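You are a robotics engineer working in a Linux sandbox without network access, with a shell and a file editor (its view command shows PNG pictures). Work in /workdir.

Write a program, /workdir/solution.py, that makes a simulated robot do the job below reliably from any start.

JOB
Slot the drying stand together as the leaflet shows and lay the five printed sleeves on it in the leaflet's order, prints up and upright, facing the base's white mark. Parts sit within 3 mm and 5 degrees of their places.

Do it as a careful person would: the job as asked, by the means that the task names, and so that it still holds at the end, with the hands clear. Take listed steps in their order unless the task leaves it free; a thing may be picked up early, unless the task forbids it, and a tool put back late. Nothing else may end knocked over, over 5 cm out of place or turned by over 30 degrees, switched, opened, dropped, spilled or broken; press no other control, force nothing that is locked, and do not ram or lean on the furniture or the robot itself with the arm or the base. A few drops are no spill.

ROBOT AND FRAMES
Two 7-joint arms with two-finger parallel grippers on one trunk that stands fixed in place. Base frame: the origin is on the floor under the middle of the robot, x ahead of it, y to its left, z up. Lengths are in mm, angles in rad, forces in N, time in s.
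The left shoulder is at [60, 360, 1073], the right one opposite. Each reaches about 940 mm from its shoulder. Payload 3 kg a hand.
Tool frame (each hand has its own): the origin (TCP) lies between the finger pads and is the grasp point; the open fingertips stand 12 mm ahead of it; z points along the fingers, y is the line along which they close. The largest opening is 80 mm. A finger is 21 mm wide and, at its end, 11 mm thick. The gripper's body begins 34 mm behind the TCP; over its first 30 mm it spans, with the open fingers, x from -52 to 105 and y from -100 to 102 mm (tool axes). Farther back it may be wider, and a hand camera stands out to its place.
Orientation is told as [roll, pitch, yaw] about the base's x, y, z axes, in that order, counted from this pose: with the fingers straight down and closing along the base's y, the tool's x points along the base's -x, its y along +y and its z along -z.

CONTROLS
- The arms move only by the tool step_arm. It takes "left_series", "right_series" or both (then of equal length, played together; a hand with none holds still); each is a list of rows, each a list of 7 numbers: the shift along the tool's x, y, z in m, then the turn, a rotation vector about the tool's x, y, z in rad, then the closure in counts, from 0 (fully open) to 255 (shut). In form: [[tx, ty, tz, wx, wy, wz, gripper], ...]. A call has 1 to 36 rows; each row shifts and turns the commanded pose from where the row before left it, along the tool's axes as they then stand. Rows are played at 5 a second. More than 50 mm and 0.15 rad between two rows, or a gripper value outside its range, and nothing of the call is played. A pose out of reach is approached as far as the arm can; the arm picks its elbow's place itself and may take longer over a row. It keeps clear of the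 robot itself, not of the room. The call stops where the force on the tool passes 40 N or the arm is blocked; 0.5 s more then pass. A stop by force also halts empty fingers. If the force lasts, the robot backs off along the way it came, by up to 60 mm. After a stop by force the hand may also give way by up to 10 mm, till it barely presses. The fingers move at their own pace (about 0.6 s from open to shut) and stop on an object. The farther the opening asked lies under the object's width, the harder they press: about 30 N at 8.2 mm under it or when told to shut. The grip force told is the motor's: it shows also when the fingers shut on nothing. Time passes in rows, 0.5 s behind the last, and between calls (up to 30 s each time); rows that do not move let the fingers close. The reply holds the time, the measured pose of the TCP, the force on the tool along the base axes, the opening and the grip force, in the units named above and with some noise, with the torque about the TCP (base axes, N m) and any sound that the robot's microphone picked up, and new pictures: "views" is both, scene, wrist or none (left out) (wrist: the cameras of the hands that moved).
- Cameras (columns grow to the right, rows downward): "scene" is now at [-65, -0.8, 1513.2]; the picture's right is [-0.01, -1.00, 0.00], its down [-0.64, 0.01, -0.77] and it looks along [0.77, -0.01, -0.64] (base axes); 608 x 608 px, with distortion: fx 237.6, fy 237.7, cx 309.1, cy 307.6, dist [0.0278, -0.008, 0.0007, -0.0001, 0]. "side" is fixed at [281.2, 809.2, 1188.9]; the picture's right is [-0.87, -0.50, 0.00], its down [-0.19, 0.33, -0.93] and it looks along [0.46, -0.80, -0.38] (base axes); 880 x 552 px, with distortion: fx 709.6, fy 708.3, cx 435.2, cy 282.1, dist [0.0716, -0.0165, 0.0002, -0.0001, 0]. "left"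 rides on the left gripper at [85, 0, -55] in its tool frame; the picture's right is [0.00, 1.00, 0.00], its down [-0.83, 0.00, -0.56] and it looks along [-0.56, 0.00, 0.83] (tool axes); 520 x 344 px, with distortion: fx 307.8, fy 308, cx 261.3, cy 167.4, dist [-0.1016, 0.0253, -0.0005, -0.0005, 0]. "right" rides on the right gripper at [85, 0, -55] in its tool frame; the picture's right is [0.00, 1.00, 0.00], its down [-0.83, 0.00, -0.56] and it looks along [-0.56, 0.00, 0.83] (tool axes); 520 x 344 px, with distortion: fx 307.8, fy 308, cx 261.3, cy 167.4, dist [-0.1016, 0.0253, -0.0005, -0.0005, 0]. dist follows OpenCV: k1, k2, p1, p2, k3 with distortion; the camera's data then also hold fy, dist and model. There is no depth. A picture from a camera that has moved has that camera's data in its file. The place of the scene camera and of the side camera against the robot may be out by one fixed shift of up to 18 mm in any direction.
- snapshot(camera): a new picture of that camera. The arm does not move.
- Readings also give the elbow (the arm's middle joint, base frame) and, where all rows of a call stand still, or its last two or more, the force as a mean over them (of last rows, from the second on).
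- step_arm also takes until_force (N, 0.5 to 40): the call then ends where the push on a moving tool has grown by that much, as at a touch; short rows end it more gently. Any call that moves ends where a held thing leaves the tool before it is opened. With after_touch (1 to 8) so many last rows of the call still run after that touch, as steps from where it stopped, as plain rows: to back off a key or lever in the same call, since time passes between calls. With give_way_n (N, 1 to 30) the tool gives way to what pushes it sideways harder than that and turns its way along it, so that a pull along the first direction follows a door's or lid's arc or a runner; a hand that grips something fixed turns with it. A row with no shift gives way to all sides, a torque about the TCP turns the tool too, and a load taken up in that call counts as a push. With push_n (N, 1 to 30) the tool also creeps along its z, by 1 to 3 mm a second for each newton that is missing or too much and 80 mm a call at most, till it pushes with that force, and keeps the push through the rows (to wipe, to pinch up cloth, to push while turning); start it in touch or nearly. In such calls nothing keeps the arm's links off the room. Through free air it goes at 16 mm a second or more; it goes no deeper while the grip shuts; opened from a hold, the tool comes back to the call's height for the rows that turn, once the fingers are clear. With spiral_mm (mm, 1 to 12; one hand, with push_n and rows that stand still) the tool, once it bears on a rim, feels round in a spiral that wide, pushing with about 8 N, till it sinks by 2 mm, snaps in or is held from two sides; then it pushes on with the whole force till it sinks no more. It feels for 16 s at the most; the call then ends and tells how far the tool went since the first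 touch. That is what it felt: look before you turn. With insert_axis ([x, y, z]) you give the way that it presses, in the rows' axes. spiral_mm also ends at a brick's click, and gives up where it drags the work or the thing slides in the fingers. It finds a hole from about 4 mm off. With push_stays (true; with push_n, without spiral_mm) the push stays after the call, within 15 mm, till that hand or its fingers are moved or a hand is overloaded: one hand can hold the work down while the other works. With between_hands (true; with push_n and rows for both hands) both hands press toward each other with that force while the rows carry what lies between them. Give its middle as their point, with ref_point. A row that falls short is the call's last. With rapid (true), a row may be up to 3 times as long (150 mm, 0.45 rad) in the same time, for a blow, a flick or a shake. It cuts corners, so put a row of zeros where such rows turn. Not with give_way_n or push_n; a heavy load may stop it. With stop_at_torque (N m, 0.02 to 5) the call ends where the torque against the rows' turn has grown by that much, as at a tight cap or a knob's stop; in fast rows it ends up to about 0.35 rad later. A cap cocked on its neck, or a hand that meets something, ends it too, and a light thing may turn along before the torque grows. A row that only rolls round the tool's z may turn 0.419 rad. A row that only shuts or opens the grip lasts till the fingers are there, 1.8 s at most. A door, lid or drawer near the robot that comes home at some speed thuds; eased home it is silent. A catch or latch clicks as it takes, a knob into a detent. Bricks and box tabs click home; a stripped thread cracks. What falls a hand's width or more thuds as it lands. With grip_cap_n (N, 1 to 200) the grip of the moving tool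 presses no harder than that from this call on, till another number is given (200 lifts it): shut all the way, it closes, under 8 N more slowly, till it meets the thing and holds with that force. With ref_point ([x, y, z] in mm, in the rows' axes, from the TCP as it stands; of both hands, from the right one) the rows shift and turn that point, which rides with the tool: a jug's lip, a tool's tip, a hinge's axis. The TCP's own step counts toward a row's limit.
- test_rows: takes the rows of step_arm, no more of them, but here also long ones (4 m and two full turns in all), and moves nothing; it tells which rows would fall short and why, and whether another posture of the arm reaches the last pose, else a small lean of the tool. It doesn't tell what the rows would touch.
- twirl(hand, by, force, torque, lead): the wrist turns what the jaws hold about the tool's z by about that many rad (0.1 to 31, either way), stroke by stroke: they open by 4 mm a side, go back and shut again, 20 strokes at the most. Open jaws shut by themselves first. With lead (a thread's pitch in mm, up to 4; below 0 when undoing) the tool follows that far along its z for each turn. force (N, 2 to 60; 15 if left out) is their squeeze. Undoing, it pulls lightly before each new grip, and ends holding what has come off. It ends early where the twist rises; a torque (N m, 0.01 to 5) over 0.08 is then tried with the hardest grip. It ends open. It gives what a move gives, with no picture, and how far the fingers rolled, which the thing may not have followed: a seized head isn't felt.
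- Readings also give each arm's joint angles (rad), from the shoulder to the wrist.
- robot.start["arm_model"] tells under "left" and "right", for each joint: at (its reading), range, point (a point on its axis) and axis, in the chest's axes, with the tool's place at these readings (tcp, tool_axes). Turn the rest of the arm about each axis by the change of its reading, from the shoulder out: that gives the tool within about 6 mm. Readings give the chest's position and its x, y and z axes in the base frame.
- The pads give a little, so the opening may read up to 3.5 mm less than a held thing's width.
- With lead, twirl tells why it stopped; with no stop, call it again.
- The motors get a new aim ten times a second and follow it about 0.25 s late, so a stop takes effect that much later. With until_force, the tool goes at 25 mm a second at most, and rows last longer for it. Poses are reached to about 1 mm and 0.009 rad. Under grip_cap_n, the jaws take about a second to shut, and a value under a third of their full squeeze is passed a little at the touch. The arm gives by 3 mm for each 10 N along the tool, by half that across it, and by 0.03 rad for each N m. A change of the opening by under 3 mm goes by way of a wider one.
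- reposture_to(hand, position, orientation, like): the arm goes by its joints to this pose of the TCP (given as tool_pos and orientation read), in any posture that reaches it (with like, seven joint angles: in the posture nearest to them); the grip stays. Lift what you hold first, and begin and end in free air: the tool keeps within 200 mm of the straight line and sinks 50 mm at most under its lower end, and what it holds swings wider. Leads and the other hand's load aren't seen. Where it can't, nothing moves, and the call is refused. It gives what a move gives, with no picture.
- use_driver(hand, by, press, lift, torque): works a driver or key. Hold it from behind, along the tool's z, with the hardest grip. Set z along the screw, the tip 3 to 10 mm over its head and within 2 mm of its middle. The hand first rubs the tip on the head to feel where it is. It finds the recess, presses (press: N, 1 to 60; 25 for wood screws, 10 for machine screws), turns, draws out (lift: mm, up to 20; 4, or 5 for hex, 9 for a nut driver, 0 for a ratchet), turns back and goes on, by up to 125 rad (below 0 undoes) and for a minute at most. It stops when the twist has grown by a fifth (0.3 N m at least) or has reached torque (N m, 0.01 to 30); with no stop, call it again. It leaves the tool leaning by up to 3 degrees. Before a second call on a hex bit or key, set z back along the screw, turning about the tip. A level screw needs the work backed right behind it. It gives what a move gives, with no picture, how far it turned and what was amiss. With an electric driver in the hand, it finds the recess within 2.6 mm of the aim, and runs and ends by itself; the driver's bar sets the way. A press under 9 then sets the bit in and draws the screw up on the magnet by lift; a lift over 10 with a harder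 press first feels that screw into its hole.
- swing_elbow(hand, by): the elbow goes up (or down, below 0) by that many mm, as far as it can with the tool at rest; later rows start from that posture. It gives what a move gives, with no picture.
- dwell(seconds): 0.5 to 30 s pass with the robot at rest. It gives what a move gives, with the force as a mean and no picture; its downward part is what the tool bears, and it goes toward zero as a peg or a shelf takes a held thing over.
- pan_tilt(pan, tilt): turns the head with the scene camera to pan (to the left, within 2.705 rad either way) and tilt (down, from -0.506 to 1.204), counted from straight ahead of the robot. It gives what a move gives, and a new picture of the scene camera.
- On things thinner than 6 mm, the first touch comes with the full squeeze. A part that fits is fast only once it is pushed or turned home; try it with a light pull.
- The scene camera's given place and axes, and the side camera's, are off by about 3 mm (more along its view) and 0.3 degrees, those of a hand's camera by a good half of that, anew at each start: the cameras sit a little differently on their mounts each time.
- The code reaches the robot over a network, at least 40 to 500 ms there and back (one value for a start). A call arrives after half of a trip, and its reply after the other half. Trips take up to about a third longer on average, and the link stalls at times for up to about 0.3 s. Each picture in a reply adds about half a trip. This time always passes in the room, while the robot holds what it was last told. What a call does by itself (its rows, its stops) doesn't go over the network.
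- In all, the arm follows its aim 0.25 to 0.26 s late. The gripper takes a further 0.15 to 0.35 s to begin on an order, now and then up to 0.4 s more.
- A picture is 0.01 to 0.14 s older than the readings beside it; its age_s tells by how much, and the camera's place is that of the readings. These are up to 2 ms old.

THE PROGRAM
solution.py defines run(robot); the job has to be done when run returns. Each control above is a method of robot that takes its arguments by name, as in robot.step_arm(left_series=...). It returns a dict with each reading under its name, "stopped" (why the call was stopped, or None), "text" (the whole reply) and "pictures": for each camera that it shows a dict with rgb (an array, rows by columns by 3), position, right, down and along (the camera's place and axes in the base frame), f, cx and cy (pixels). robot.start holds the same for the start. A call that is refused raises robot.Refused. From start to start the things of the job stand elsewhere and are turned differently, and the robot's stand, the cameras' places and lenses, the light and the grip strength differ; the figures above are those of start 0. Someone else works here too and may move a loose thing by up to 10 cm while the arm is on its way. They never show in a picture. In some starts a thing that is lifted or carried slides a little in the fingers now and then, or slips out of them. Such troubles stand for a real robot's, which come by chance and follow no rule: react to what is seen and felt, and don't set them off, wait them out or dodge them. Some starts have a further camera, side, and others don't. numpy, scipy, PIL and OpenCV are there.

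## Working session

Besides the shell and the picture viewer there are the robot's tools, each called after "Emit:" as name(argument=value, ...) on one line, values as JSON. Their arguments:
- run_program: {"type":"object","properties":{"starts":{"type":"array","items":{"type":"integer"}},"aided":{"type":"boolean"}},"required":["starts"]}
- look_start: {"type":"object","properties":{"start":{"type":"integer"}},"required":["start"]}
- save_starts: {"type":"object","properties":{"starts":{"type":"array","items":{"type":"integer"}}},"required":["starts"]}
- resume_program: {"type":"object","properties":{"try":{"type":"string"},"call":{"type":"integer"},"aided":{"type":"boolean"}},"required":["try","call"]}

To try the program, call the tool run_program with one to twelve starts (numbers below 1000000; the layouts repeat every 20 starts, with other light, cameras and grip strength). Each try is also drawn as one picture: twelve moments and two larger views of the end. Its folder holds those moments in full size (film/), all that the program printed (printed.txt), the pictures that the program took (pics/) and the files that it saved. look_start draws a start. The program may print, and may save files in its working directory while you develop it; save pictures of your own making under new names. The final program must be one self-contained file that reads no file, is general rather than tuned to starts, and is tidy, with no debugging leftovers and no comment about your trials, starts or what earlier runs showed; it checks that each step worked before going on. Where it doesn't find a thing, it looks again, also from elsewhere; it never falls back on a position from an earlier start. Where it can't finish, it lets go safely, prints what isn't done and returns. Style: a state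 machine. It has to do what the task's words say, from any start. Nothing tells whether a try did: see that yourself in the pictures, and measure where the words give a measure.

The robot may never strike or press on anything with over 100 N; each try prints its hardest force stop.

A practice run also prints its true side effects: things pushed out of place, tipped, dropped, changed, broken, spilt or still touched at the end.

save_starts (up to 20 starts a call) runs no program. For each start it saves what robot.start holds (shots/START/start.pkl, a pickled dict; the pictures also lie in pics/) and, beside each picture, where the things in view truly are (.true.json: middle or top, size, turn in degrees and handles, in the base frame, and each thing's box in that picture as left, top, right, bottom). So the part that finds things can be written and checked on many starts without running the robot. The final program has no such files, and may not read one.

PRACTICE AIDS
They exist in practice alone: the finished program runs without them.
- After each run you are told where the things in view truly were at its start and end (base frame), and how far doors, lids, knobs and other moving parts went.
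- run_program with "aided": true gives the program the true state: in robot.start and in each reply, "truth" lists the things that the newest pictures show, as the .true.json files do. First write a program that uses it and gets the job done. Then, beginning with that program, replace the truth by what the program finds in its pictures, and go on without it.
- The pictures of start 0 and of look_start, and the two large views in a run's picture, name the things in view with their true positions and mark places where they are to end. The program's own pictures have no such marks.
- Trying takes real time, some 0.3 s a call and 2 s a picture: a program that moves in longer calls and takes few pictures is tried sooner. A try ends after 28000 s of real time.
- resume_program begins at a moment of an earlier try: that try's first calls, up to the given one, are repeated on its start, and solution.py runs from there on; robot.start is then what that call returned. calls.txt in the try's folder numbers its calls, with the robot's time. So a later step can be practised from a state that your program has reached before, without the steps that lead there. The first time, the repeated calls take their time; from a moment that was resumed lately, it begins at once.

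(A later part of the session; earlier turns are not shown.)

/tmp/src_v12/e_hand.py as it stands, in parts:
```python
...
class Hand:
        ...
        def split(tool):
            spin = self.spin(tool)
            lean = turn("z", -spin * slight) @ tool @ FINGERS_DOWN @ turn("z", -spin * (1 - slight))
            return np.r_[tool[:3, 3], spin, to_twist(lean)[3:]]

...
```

Emit:
run_program(starts=[210,211,212,213,214,215,216,217,218,219])

```text
start 210: the program ran to its end; ended at 646 s after 442 calls; force stops 0; side effects: none; picture: runs/047_start210/film.png
truly, at the start (base frame, mm): stand base middle [594.0, 147.0, 753.0], turned -92.0 degrees; cross bearer middle [603.0, 422.0, 772.0], turned -1.0 degrees; cross bearer middle [602.0, 386.0, 772.0], turned -1.0 degrees; cross bearer middle [602.0, 350.0, 772.0], turned -1.0 degrees; toothed rail middle [604.0, 494.0, 776.0], turned -1.0 degrees; side guard middle [605.0, 566.0, 776.0], turned -1.0 degrees; toothed rail middle [603.0, 458.0, 776.0], turned -1.0 degrees; side guard middle [604.0, 530.0, 776.0], turned -1.0 degrees; orange printed sleeve middle [702.0, -181.0, 759.0], turned -95.0 degrees; green printed sleeve middle [499.0, -162.0, 759.0], turned -95.0 degrees; purple printed sleeve middle [770.0, -188.0, 759.0], turned -95.0 degrees; red printed sleeve middle [634.0, -175.0, 759.0], turned -95.0 degrees; blue printed sleeve middle [566.0, -169.0, 759.0], turned -95.0 degrees; slat board middle [603.0, 458.0, 749.0], turned -91.0 degrees; sleeve board middle [634.0, -175.0, 749.0], turned -95.0 degrees
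truly, at the end (base frame, mm): stand base middle [594.0, 147.0, 753.0], turned -92.0 degrees; cross bearer middle [494.0, 150.0, 779.0], turned -92.0 degrees; cross bearer middle [594.0, 147.0, 779.0], turned -92.0 degrees; cross bearer middle [694.0, 144.0, 779.0], turned -92.0 degrees; toothed rail middle [593.0, 77.0, 803.0], turned -2.0 degrees; side guard middle [591.0, 14.0, 803.0], turned -2.0 degrees; toothed rail middle [596.0, 217.0, 803.0], turned -2.0 degrees; side guard middle [599.0, 279.0, 803.0], turned -2.0 degrees; orange printed sleeve middle [498.0, 149.0, 821.0], turned -92.0 degrees; green printed sleeve middle [548.0, 149.0, 821.0], turned -92.0 degrees; purple printed sleeve middle [598.0, 146.0, 821.0], turned -92.0 degrees; red printed sleeve middle [648.0, 145.0, 821.0], turned -92.0 degrees; blue printed sleeve middle [698.0, 143.0, 821.0], turned -92.0 degrees; slat board middle [603.0, 458.0, 749.0], turned -91.0 degrees
all done

start 211: the program ran to its end; ended at 670 s after 420 calls; force stops 0; side effects: none; picture: runs/047_start211/film.png
truly, at the start (base frame, mm): stand base middle [565.0, 96.0, 753.0], turned -86.0 degrees; cross bearer middle [562.0, 374.0, 772.0], turned 0.0 degrees; cross bearer middle [562.0, 338.0, 772.0], turned 0.0 degrees; cross bearer middle [562.0, 302.0, 772.0], turned 0.0 degrees; toothed rail middle [562.0, 446.0, 776.0], turned 0.0 degrees; side guard middle [562.0, 518.0, 776.0], turned 0.0 degrees; toothed rail middle [562.0, 410.0, 776.0], turned 0.0 degrees; side guard middle [562.0, 482.0, 776.0], turned 0.0 degrees; orange printed sleeve middle [658.0, -210.0, 759.0], turned -90.0 degrees; green printed sleeve middle [454.0, -211.0, 759.0], turned -90.0 degrees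; purple printed sleeve middle [726.0, -210.0, 759.0], turned -90.0 degrees; red printed sleeve middle [590.0, -210.0, 759.0], turned -90.0 degrees; blue printed sleeve middle [522.0, -210.0, 759.0], turned -90.0 degrees; sleeve board middle [590.0, -210.0, 749.0], turned -90.0 degrees; slat board middle [562.0, 410.0, 749.0], turned -90.0 degrees; leaflet middle [892.0, 74.0, 873.0], turned -95.0 degrees
truly, at the end (base frame, mm): stand base middle [565.0, 96.0, 753.0], turned -86.0 degrees; cross bearer middle [465.0, 89.0, 779.0], turned -86.0 degrees; cross bearer middle [565.0, 96.0, 779.0], turned -86.0 degrees; cross bearer middle [664.0, 102.0, 779.0], turned -86.0 degrees; toothed rail middle [569.0, 25.0, 803.0], turned 4.0 degrees; side guard middle [573.0, -37.0, 803.0], turned 4.0 degrees; toothed rail middle [560.0, 166.0, 803.0], turned 4.0 degrees; side guard middle [556.0, 228.0, 803.0], turned 4.0 degrees; orange printed sleeve middle [468.0, 90.0, 821.0], turned -86.0 degrees; green printed sleeve middle [518.0, 92.0, 821.0], turned -86.0 degrees; purple printed sleeve middle [568.0, 97.0, 821.0], turned -86.0 degrees; red printed sleeve middle [618.0, 99.0, 821.0], turned -86.0 degrees; blue printed sleeve middle [668.0, 103.0, 821.0], turned -86.0 degrees; slat board middle [562.0, 410.0, 749.0], turned -90.0 degrees
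all done

start 212: the program ran to its end; ended at 674 s after 454 calls; force stops 0; side effects: none; picture: runs/047_start212/film.png
truly, at the start (base frame, mm): stand base middle [591.0, 154.0, 753.0], turned -90.0 degrees; cross bearer middle [577.0, 420.0, 772.0], turned -2.0 degrees; cross bearer middle [576.0, 384.0, 772.0], turned -2.0 degrees; cross bearer middle [575.0, 348.0, 772.0], turned -2.0 degrees; toothed rail middle [579.0, 492.0, 776.0], turned -2.0 degrees; side guard middle [581.0, 564.0, 776.0], turned -2.0 degrees; toothed rail middle [578.0, 456.0, 776.0], turned -2.0 degrees; side guard middle [580.0, 528.0, 776.0], turned -2.0 degrees; orange printed sleeve middle [629.0, -162.0, 759.0], turned -85.0 degrees; green printed sleeve middle [426.0, -181.0, 759.0], turned -85.0 degrees; purple printed sleeve middle [697.0, -155.0, 759.0], turned -85.0 degrees; red printed sleeve middle [562.0, -168.0, 759.0], turned -85.0 degrees; blue printed sleeve middle [494.0, -175.0, 759.0], turned -85.0 degrees; slat board middle [578.0, 456.0, 749.0], turned -92.0 degrees; sleeve board middle [562.0, -168.0, 749.0], turned -85.0 degrees
truly, at the end (base frame, mm): stand base middle [591.0, 154.0, 753.0], turned -90.0 degrees; cross bearer middle [490.0, 154.0, 779.0], turned -90.0 degrees; cross bearer middle [590.0, 154.0, 779.0], turned -90.0 degrees; cross bearer middle [690.0, 154.0, 779.0], turned -90.0 degrees; toothed rail middle [590.0, 84.0, 803.0], turned 0.0 degrees; side guard middle [590.0, 21.0, 803.0], turned 0.0 degrees; toothed rail middle [591.0, 224.0, 803.0], turned 0.0 degrees; side guard middle [590.0, 287.0, 803.0], turned 0.0 degrees; orange printed sleeve middle [494.0, 155.0, 821.0], turned -90.0 degrees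; green printed sleeve middle [544.0, 155.0, 821.0], turned -90.0 degrees; purple printed sleeve middle [594.0, 154.0, 821.0], turned -90.0 degrees; red printed sleeve middle [644.0, 154.0, 821.0], turned -90.0 degrees; blue printed sleeve middle [694.0, 153.0, 821.0], turned -90.0 degrees; slat board middle [578.0, 456.0, 749.0], turned -92.0 degrees
all done

start 213: the program ran to its end; ended at 876 s after 446 calls; force stops 0; side effects: none; picture: runs/047_start213/film.png
truly, at the start (base frame, mm): stand base middle [556.0, -6.0, 753.0], turned -86.0 degrees; cross bearer middle [576.0, 271.0, 772.0], turned -2.0 degrees; cross bearer middle [575.0, 235.0, 772.0], turned -2.0 degrees; cross bearer middle [573.0, 199.0, 772.0], turned -2.0 degrees; toothed rail middle [579.0, 343.0, 776.0], turned -2.0 degrees; side guard middle [581.0, 414.0, 776.0], turned -2.0 degrees; toothed rail middle [577.0, 307.0, 776.0], turned -2.0 degrees; side guard middle [580.0, 379.0, 776.0], turned -2.0 degrees; orange printed sleeve middle [617.0, -323.0, 759.0], turned -87.0 degrees; green printed sleeve middle [413.0, -332.0, 759.0], turned -87.0 degrees; purple printed sleeve middle [685.0, -319.0, 759.0], turned -87.0 degrees; red printed sleeve middle [549.0, -326.0, 759.0], turned -87.0 degrees; blue printed sleeve middle [481.0, -329.0, 759.0], turned -87.0 degrees; sleeve board middle [549.0, -326.0, 749.0], turned -87.0 degrees; slat board middle [577.0, 307.0, 749.0], turned -92.0 degrees; leaflet middle [862.0, 23.0, 873.0], turned -91.0 degrees
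truly, at the end (base frame, mm): stand base middle [556.0, -6.0, 753.0], turned -86.0 degrees; cross bearer middle [456.0, -12.0, 779.0], turned -86.0 degrees; cross bearer middle [556.0, -6.0, 779.0], turned -86.0 degrees; cross bearer middle [656.0, 0.0, 779.0], turned -86.0 degrees; toothed rail middle [560.0, -76.0, 803.0], turned 3.0 degrees; side guard middle [564.0, -139.0, 803.0], turned 4.0 degrees; toothed rail middle [552.0, 64.0, 803.0], turned 4.0 degrees; side guard middle [548.0, 126.0, 803.0], turned 4.0 degrees; orange printed sleeve middle [459.0, -11.0, 821.0], turned -86.0 degrees; green printed sleeve middle [509.0, -9.0, 821.0], turned -86.0 degrees; purple printed sleeve middle [559.0, -6.0, 821.0], turned -86.0 degrees; red printed sleeve middle [609.0, -3.0, 821.0], turned -86.0 degrees; blue printed sleeve middle [659.0, -1.0, 821.0], turned -86.0 degrees; sleeve board middle [549.0, -326.0, 749.0], turned -87.0 degrees; slat board middle [577.0, 307.0, 749.0], turned -92.0 degrees
all done

start 214: the program ran to its end; ended at 681 s after 434 calls; force stops 0; side effects: none; picture: runs/047_start214/film.png
truly, at the start (base frame, mm): stand base middle [517.0, -2.0, 753.0], turned -93.0 degrees; cross bearer middle [512.0, 274.0, 772.0], turned 0.0 degrees; cross bearer middle [512.0, 238.0, 772.0], turned 0.0 degrees; cross bearer middle [512.0, 202.0, 772.0], turned 0.0 degrees; toothed rail middle [512.0, 346.0, 776.0], turned 0.0 degrees; side guard middle [512.0, 418.0, 776.0], turned 0.0 degrees; toothed rail middle [512.0, 310.0, 776.0], turned 0.0 degrees; side guard middle [512.0, 382.0, 776.0], turned 0.0 degrees; orange printed sleeve middle [567.0, -340.0, 759.0], turned -93.0 degrees; green printed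 sleeve middle [363.0, -330.0, 759.0], turned -93.0 degrees; purple printed sleeve middle [635.0, -343.0, 759.0], turned -93.0 degrees; red printed sleeve middle [499.0, -337.0, 759.0], turned -93.0 degrees; blue printed sleeve middle [431.0, -333.0, 759.0], turned -93.0 degrees; slat board middle [512.0, 310.0, 749.0], turned -90.0 degrees; sleeve board middle [499.0, -337.0, 749.0], turned -93.0 degrees; leaflet middle [841.0, -9.0, 873.0], turned -88.0 degrees
truly, at the end (base frame, mm): stand base middle [517.0, -2.0, 753.0], turned -93.0 degrees; cross bearer middle [417.0, 4.0, 779.0], turned -93.0 degrees; cross bearer middle [517.0, -2.0, 779.0], turned -93.0 degrees; cross bearer middle [616.0, -8.0, 779.0], turned -93.0 degrees; toothed rail middle [513.0, -72.0, 803.0], turned -3.0 degrees; side guard middle [510.0, -135.0, 803.0], turned -3.0 degrees; toothed rail middle [520.0, 68.0, 803.0], turned -3.0 degrees; side guard middle [524.0, 131.0, 803.0], turned -3.0 degrees; orange printed sleeve middle [420.0, 3.0, 821.0], turned -93.0 degrees; green printed sleeve middle [470.0, 0.0, 821.0], turned -93.0 degrees; purple printed sleeve middle [520.0, -2.0, 821.0], turned -93.0 degrees; red printed sleeve middle [570.0, -6.0, 821.0], turned -93.0 degrees; blue printed sleeve middle [620.0, -8.0, 821.0], turned -93.0 degrees; sleeve board middle [499.0, -337.0, 749.0], turned -93.0 degrees; slat board middle [512.0, 310.0, 749.0], turned -90.0 degrees
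all done

start 215: the program ran to its end; ended at 912 s after 475 calls; force stops 0; side effects: none; picture: runs/047_start215/film.png
truly, at the start (base frame, mm): stand base middle [480.0, 60.0, 753.0], turned -88.0 degrees; cross bearer middle [462.0, 324.0, 772.0], turned 0.0 degrees; cross bearer middle [462.0, 288.0, 772.0], turned 0.0 degrees; cross bearer middle [462.0, 252.0, 772.0], turned 0.0 degrees; toothed rail middle [462.0, 396.0, 776.0], turned 0.0 degrees; side guard middle [462.0, 468.0, 776.0], turned 0.0 degrees; toothed rail middle [462.0, 360.0, 776.0], turned 0.0 degrees; side guard middle [462.0, 432.0, 776.0], turned 0.0 degrees; orange printed sleeve middle [542.0, -258.0, 759.0], turned -90.0 degrees; green printed sleeve middle [338.0, -260.0, 759.0], turned -90.0 degrees; purple printed sleeve middle [610.0, -258.0, 759.0], turned -90.0 degrees; red printed sleeve middle [474.0, -259.0, 759.0], turned -90.0 degrees; blue printed sleeve middle [406.0, -260.0, 759.0], turned -90.0 degrees; sleeve board middle [474.0, -259.0, 749.0], turned -90.0 degrees; leaflet middle [793.0, 67.0, 873.0], turned -84.0 degrees; slat board middle [462.0, 360.0, 749.0], turned -90.0 degrees
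truly, at the end (base frame, mm): stand base middle [479.0, 61.0, 753.0], turned -88.0 degrees; cross bearer middle [379.0, 57.0, 779.0], turned -88.0 degrees; cross bearer middle [479.0, 61.0, 779.0], turned -88.0 degrees; cross bearer middle [579.0, 65.0, 779.0], turned -88.0 degrees; toothed rail middle [482.0, -9.0, 803.0], turned 2.0 degrees; side guard middle [485.0, -72.0, 803.0], turned 2.0 degrees; toothed rail middle [476.0, 131.0, 803.0], turned 2.0 degrees; side guard middle [474.0, 194.0, 803.0], turned 2.0 degrees; orange printed sleeve middle [382.0, 57.0, 821.0], turned -88.0 degrees; green printed sleeve middle [432.0, 60.0, 821.0], turned -88.0 degrees; purple printed sleeve middle [482.0, 61.0, 821.0], turned -88.0 degrees; red printed sleeve middle [532.0, 63.0, 821.0], turned -88.0 degrees; blue printed sleeve middle [582.0, 65.0, 821.0], turned -88.0 degrees; slat board middle [462.0, 360.0, 749.0], turned -90.0 degrees; sleeve board middle [474.0, -259.0, 749.0], turned -90.0 degrees
carry: the rail has left the fingers
seat: the guard does not go in
all done

start 216: the program ran to its end; ended at 735 s after 454 calls; force stops 0; side effects: none; picture: runs/047_start216/film.png
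truly, at the start (base frame, mm): stand base middle [469.0, 64.0, 753.0], turned -89.0 degrees; cross bearer middle [462.0, 324.0, 772.0], turned 0.0 degrees; cross bearer middle [462.0, 288.0, 772.0], turned 0.0 degrees; cross bearer middle [462.0, 252.0, 772.0], turned 0.0 degrees; toothed rail middle [462.0, 396.0, 776.0], turned 0.0 degrees; side guard middle [462.0, 468.0, 776.0], turned 0.0 degrees; toothed rail middle [462.0, 360.0, 776.0], turned 0.0 degrees; side guard middle [462.0, 432.0, 776.0], turned 0.0 degrees; orange printed sleeve middle [523.0, -256.0, 759.0], turned -96.0 degrees; green printed sleeve middle [320.0, -236.0, 759.0], turned -96.0 degrees; purple printed sleeve middle [590.0, -263.0, 759.0], turned -96.0 degrees; red printed sleeve middle [455.0, -249.0, 759.0], turned -96.0 degrees; blue printed sleeve middle [387.0, -243.0, 759.0], turned -96.0 degrees; sleeve board middle [455.0, -249.0, 749.0], turned -96.0 degrees; slat board middle [462.0, 360.0, 749.0], turned -90.0 degrees; leaflet middle [781.0, 51.0, 873.0], turned -86.0 degrees
truly, at the end (base frame, mm): stand base middle [469.0, 64.0, 753.0], turned -89.0 degrees; cross bearer middle [369.0, 61.0, 779.0], turned -89.0 degrees; cross bearer middle [469.0, 64.0, 779.0], turned -89.0 degrees; cross bearer middle [569.0, 66.0, 779.0], turned -89.0 degrees; toothed rail middle [471.0, -7.0, 803.0], turned 1.0 degrees; side guard middle [473.0, -69.0, 803.0], turned 2.0 degrees; toothed rail middle [467.0, 133.0, 803.0], turned 1.0 degrees; side guard middle [466.0, 197.0, 803.0], turned 1.0 degrees; orange printed sleeve middle [372.0, 62.0, 821.0], turned -89.0 degrees; green printed sleeve middle [422.0, 62.0, 821.0], turned -89.0 degrees; purple printed sleeve middle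 [472.0, 64.0, 821.0], turned -89.0 degrees; red printed sleeve middle [522.0, 65.0, 821.0], turned -89.0 degrees; blue printed sleeve middle [572.0, 66.0, 821.0], turned -89.0 degrees; slat board middle [462.0, 360.0, 749.0], turned -90.0 degrees; sleeve board middle [455.0, -249.0, 749.0], turned -96.0 degrees
all done

start 217: the program ran to its end; ended at 745 s after 467 calls; force stops 0; side effects: none; picture: runs/047_start217/film.png
truly, at the start (base frame, mm): stand base middle [528.0, 102.0, 753.0], turned -90.0 degrees; cross bearer middle [511.0, 373.0, 772.0], turned -2.0 degrees; cross bearer middle [510.0, 337.0, 772.0], turned -2.0 degrees; cross bearer middle [509.0, 301.0, 772.0], turned -2.0 degrees; toothed rail middle [513.0, 445.0, 776.0], turned -2.0 degrees; side guard middle [516.0, 517.0, 776.0], turned -2.0 degrees; toothed rail middle [512.0, 409.0, 776.0], turned -2.0 degrees; side guard middle [514.0, 481.0, 776.0], turned -2.0 degrees; orange printed sleeve middle [575.0, -241.0, 759.0], turned -94.0 degrees; green printed sleeve middle [371.0, -228.0, 759.0], turned -94.0 degrees; purple printed sleeve middle [643.0, -245.0, 759.0], turned -94.0 degrees; red printed sleeve middle [507.0, -236.0, 759.0], turned -94.0 degrees; blue printed sleeve middle [439.0, -232.0, 759.0], turned -94.0 degrees; slat board middle [512.0, 409.0, 749.0], turned -92.0 degrees; sleeve board middle [507.0, -236.0, 749.0], turned -94.0 degrees; leaflet middle [844.0, 127.0, 873.0], turned -86.0 degrees
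truly, at the end (base frame, mm): stand base middle [528.0, 101.0, 753.0], turned -90.0 degrees; cross bearer middle [427.0, 103.0, 779.0], turned -90.0 degrees; cross bearer middle [527.0, 102.0, 779.0], turned -90.0 degrees; cross bearer middle [627.0, 101.0, 779.0], turned -91.0 degrees; toothed rail middle [527.0, 32.0, 803.0], turned -1.0 degrees; side guard middle [526.0, -31.0, 803.0], turned 0.0 degrees; toothed rail middle [528.0, 172.0, 803.0], turned 0.0 degrees; side guard middle [529.0, 235.0, 803.0], turned 0.0 degrees; orange printed sleeve middle [431.0, 102.0, 821.0], turned -91.0 degrees; green printed sleeve middle [481.0, 102.0, 821.0], turned -91.0 degrees; purple printed sleeve middle [531.0, 100.0, 821.0], turned -91.0 degrees; red printed sleeve middle [581.0, 102.0, 821.0], turned -91.0 degrees; blue printed sleeve middle [631.0, 102.0, 821.0], turned -91.0 degrees; slat board middle [512.0, 409.0, 749.0], turned -92.0 degrees; sleeve board middle [507.0, -236.0, 749.0], turned -94.0 degrees
carry: the guard has left the fingers
all done

start 218: the program ran to its end; ended at 926 s after 503 calls; force stops 0; side effects: none; picture: runs/047_start218/film.png
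truly, at the start (base frame, mm): stand base middle [574.0, 60.0, 753.0], turned 88.0 degrees; cross bearer middle [612.0, 324.0, 772.0], turned 0.0 degrees; cross bearer middle [612.0, 288.0, 772.0], turned 0.0 degrees; cross bearer middle [612.0, 252.0, 772.0], turned 0.0 degrees; toothed rail middle [612.0, 396.0, 776.0], turned 0.0 degrees; side guard middle [612.0, 468.0, 776.0], turned 0.0 degrees; toothed rail middle [612.0, 360.0, 776.0], turned 0.0 degrees; side guard middle [612.0, 432.0, 776.0], turned 0.0 degrees; orange printed sleeve middle [691.0, -281.0, 759.0], turned -90.0 degrees; green printed sleeve middle [487.0, -282.0, 759.0], turned -90.0 degrees; purple printed sleeve middle [759.0, -280.0, 759.0], turned -90.0 degrees; red printed sleeve middle [623.0, -281.0, 759.0], turned -90.0 degrees; blue printed sleeve middle [555.0, -282.0, 759.0], turned -90.0 degrees; slat board middle [612.0, 360.0, 749.0], turned -90.0 degrees; sleeve board middle [623.0, -281.0, 749.0], turned -90.0 degrees
truly, at the end (base frame, mm): stand base middle [574.0, 60.0, 753.0], turned 88.0 degrees; cross bearer middle [474.0, 63.0, 779.0], turned -92.0 degrees; cross bearer middle [574.0, 60.0, 779.0], turned -92.0 degrees; cross bearer middle [674.0, 57.0, 779.0], turned -92.0 degrees; toothed rail middle [572.0, -10.0, 803.0], turned 178.0 degrees; side guard middle [570.0, -73.0, 803.0], turned -2.0 degrees; toothed rail middle [576.0, 130.0, 803.0], turned 178.0 degrees; side guard middle [578.0, 193.0, 803.0], turned 178.0 degrees; orange printed sleeve middle [671.0, 57.0, 821.0], turned 88.0 degrees; green printed sleeve middle [621.0, 58.0, 821.0], turned 88.0 degrees; purple printed sleeve middle [571.0, 60.0, 821.0], turned 88.0 degrees; red printed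 sleeve middle [521.0, 62.0, 821.0], turned 88.0 degrees; blue printed sleeve middle [471.0, 62.0, 821.0], turned 88.0 degrees; slat board middle [612.0, 360.0, 749.0], turned -90.0 degrees
pick: the guard has left the fingers
carry: the orange has left the fingers
all done

start 219: the program ran to its end; ended at 719 s after 449 calls; force stops 0; side effects: none; picture: runs/047_start219/film.png
truly, at the start (base frame, mm): stand base middle [496.0, 104.0, 753.0], turned -91.0 degrees; cross bearer middle [512.0, 374.0, 772.0], turned 0.0 degrees; cross bearer middle [512.0, 338.0, 772.0], turned 0.0 degrees; cross bearer middle [512.0, 302.0, 772.0], turned 0.0 degrees; toothed rail middle [512.0, 446.0, 776.0], turned 0.0 degrees; side guard middle [512.0, 518.0, 776.0], turned 0.0 degrees; toothed rail middle [512.0, 410.0, 776.0], turned 0.0 degrees; side guard middle [512.0, 482.0, 776.0], turned 0.0 degrees; orange printed sleeve middle [578.0, -230.0, 759.0], turned -99.0 degrees; green printed sleeve middle [377.0, -197.0, 759.0], turned -99.0 degrees; purple printed sleeve middle [645.0, -241.0, 759.0], turned -99.0 degrees; red printed sleeve middle [511.0, -219.0, 759.0], turned -99.0 degrees; blue printed sleeve middle [444.0, -208.0, 759.0], turned -99.0 degrees; slat board middle [512.0, 410.0, 749.0], turned -90.0 degrees; sleeve board middle [511.0, -219.0, 749.0], turned -99.0 degrees; green t-shirt middle [548.0, 738.0, 766.0]
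truly, at the end (base frame, mm): stand base middle [495.0, 105.0, 753.0], turned -91.0 degrees; cross bearer middle [395.0, 107.0, 779.0], turned -91.0 degrees; cross bearer middle [495.0, 104.0, 779.0], turned -91.0 degrees; cross bearer middle [595.0, 103.0, 779.0], turned -91.0 degrees; toothed rail middle [494.0, 35.0, 803.0], turned -1.0 degrees; side guard middle [493.0, -28.0, 803.0], turned -1.0 degrees; toothed rail middle [496.0, 174.0, 803.0], turned -1.0 degrees; side guard middle [497.0, 238.0, 803.0], turned -1.0 degrees; orange printed sleeve middle [398.0, 106.0, 821.0], turned -91.0 degrees; green printed sleeve middle [448.0, 106.0, 821.0], turned -91.0 degrees; purple printed sleeve middle [498.0, 106.0, 821.0], turned -91.0 degrees; red printed sleeve middle [548.0, 104.0, 821.0], turned -91.0 degrees; blue printed sleeve middle [598.0, 103.0, 821.0], turned -91.0 degrees; slat board middle [512.0, 410.0, 749.0], turned -90.0 degrees; sleeve board middle [511.0, -219.0, 749.0], turned -99.0 degrees
all done
```

```bash
cd /workdir && cat > /tmp/e047.txt <<'E'
210 594 147 -92 494 150 -92 594 147 -92 694 144 -92 593 77 -2 591 14 -2 596 217 -2 599 279 -2 498 149 -92 548 149 -92 598 146 -92 648 145 -92 698 143 -92
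211 565 96 -86 465 89 -86 565 96 -86 664 102 -86 569 25 4 573 -37 4 560 166 4 556 228 4 468 90 -86 518 92 -86 568 97 -86 618 99 -86 668 103 -86
212 591 154 -90 490 154 -90 590 154 -90 690 154 -90 590 84 0 590 21 0 591 224 0 590 287 0 494 155 -90 544 155 -90 594 154 -90 644 154 -90 694 153 -90
213 556 -6 -86 456 -12 -86 556 -6 -86 656 0 -86 560 -76 3 564 -139 4 552 64 4 548 126 4 459 -11 -86 509 -9 -86 559 -6 -86 609 -3 -86 659 -1 -86
214 517 -2 -93 417 4 -93 517 -2 -93 616 -8 -93 513 -72 -3 510 -135 -3 520 68 -3 524 131 -3 420 3 -93 470 0 -93 520 -2 -93 570 -6 -93 620 -8 -93
215 479 61 -88 379 57 -88 479 61 -88 579 65 -88 482 -9 2 485 -72 2 476 131 2 474 194 2 382 57 -88 432 60 -88 482 61 -88 532 63 -88 582 65 -88
216 469 64 -89 369 61 -89 469 64 -89 569 66 -89 471 -7 1 473 -69 2 467 133 1 466 197 1 372 62 -89 422 62 -89 472 64 -89 522 65 -89 572 66 -89
217 528 101 -90 427 103 -90 527 102 -90 627 101 -91 527 32 -1 526 -31 0 528 172 0 529 235 0 431 102 -91 481 102 -91 531 100 -91 581 102 -91 631 102 -91
218 574 60 88 474 63 -92 574 60 -92 674 57 -92 572 -10 178 570 -73 -2 576 130 178 578 193 178 671 57 88 621 58 88 571 60 88 521 62 88 471 62 88
219 495 105 -91 395 107 -91 495 104 -91 595 103 -91 494 35 -1 493 -28 -1 496 174 -1 497 238 -1 398 106 -91 448 106 -91 498 106 -91 548 104 -91 598 103 -91
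E
python3 /tmp/meas.py /tmp/e047.txt
cat > /tmp/ends.py <<'E'
import glob,cv2,sys,numpy as np
tiles=[]
for d in sorted(glob.glob(f'/workdir/runs/{sys.argv[1]}_start*')):
    fs=sorted(glob.glob(d+'/pics/*_left.png')+glob.glob(d+'/pics/*_right.png'),key=lambda f:int(f.split('/')[-1].split('_')[0]))
    im=cv2.resize(cv2.imread(fs[-1])[::-1,::-1],None,fx=.75,fy=.75); cv2.putText(im,d[-3:],(5,250),0,0.8,(0,255,255),2); tiles.append(im)
tiles+= [np.zeros_like(tiles[0])]*(-len(tiles)%4)
cv2.imwrite(f'/tmp/end{sys.argv[1]}.jpg',np.vstack([np.hstack(tiles[i:i+4]) for i in range(0,len(tiles),4)]))
E
python3 /tmp/ends.py 047
```

```text
210 slats 1.4 mm, sleeves 1.4 mm, turn 0 deg
211 slats 1.3 mm, sleeves 1.0 mm, turn 0 deg
212 slats 1.0 mm, sleeves 1.0 mm, turn 0 deg
213 slats 0.8 mm, sleeves 1.3 mm, turn 1 deg
214 slats 1.0 mm, sleeves 1.1 mm, turn 0 deg
215 slats 0.7 mm, sleeves 0.9 mm, turn 0 deg
216 slats 1.0 mm, sleeves 0.8 mm, turn 1 deg
217 slats 1.5 mm, sleeves 1.9 mm, turn 1 deg
218 slats 0.1 mm, sleeves 1.1 mm, turn 0 deg
219 slats 1.0 mm, sleeves 1.0 mm, turn 0 deg
```

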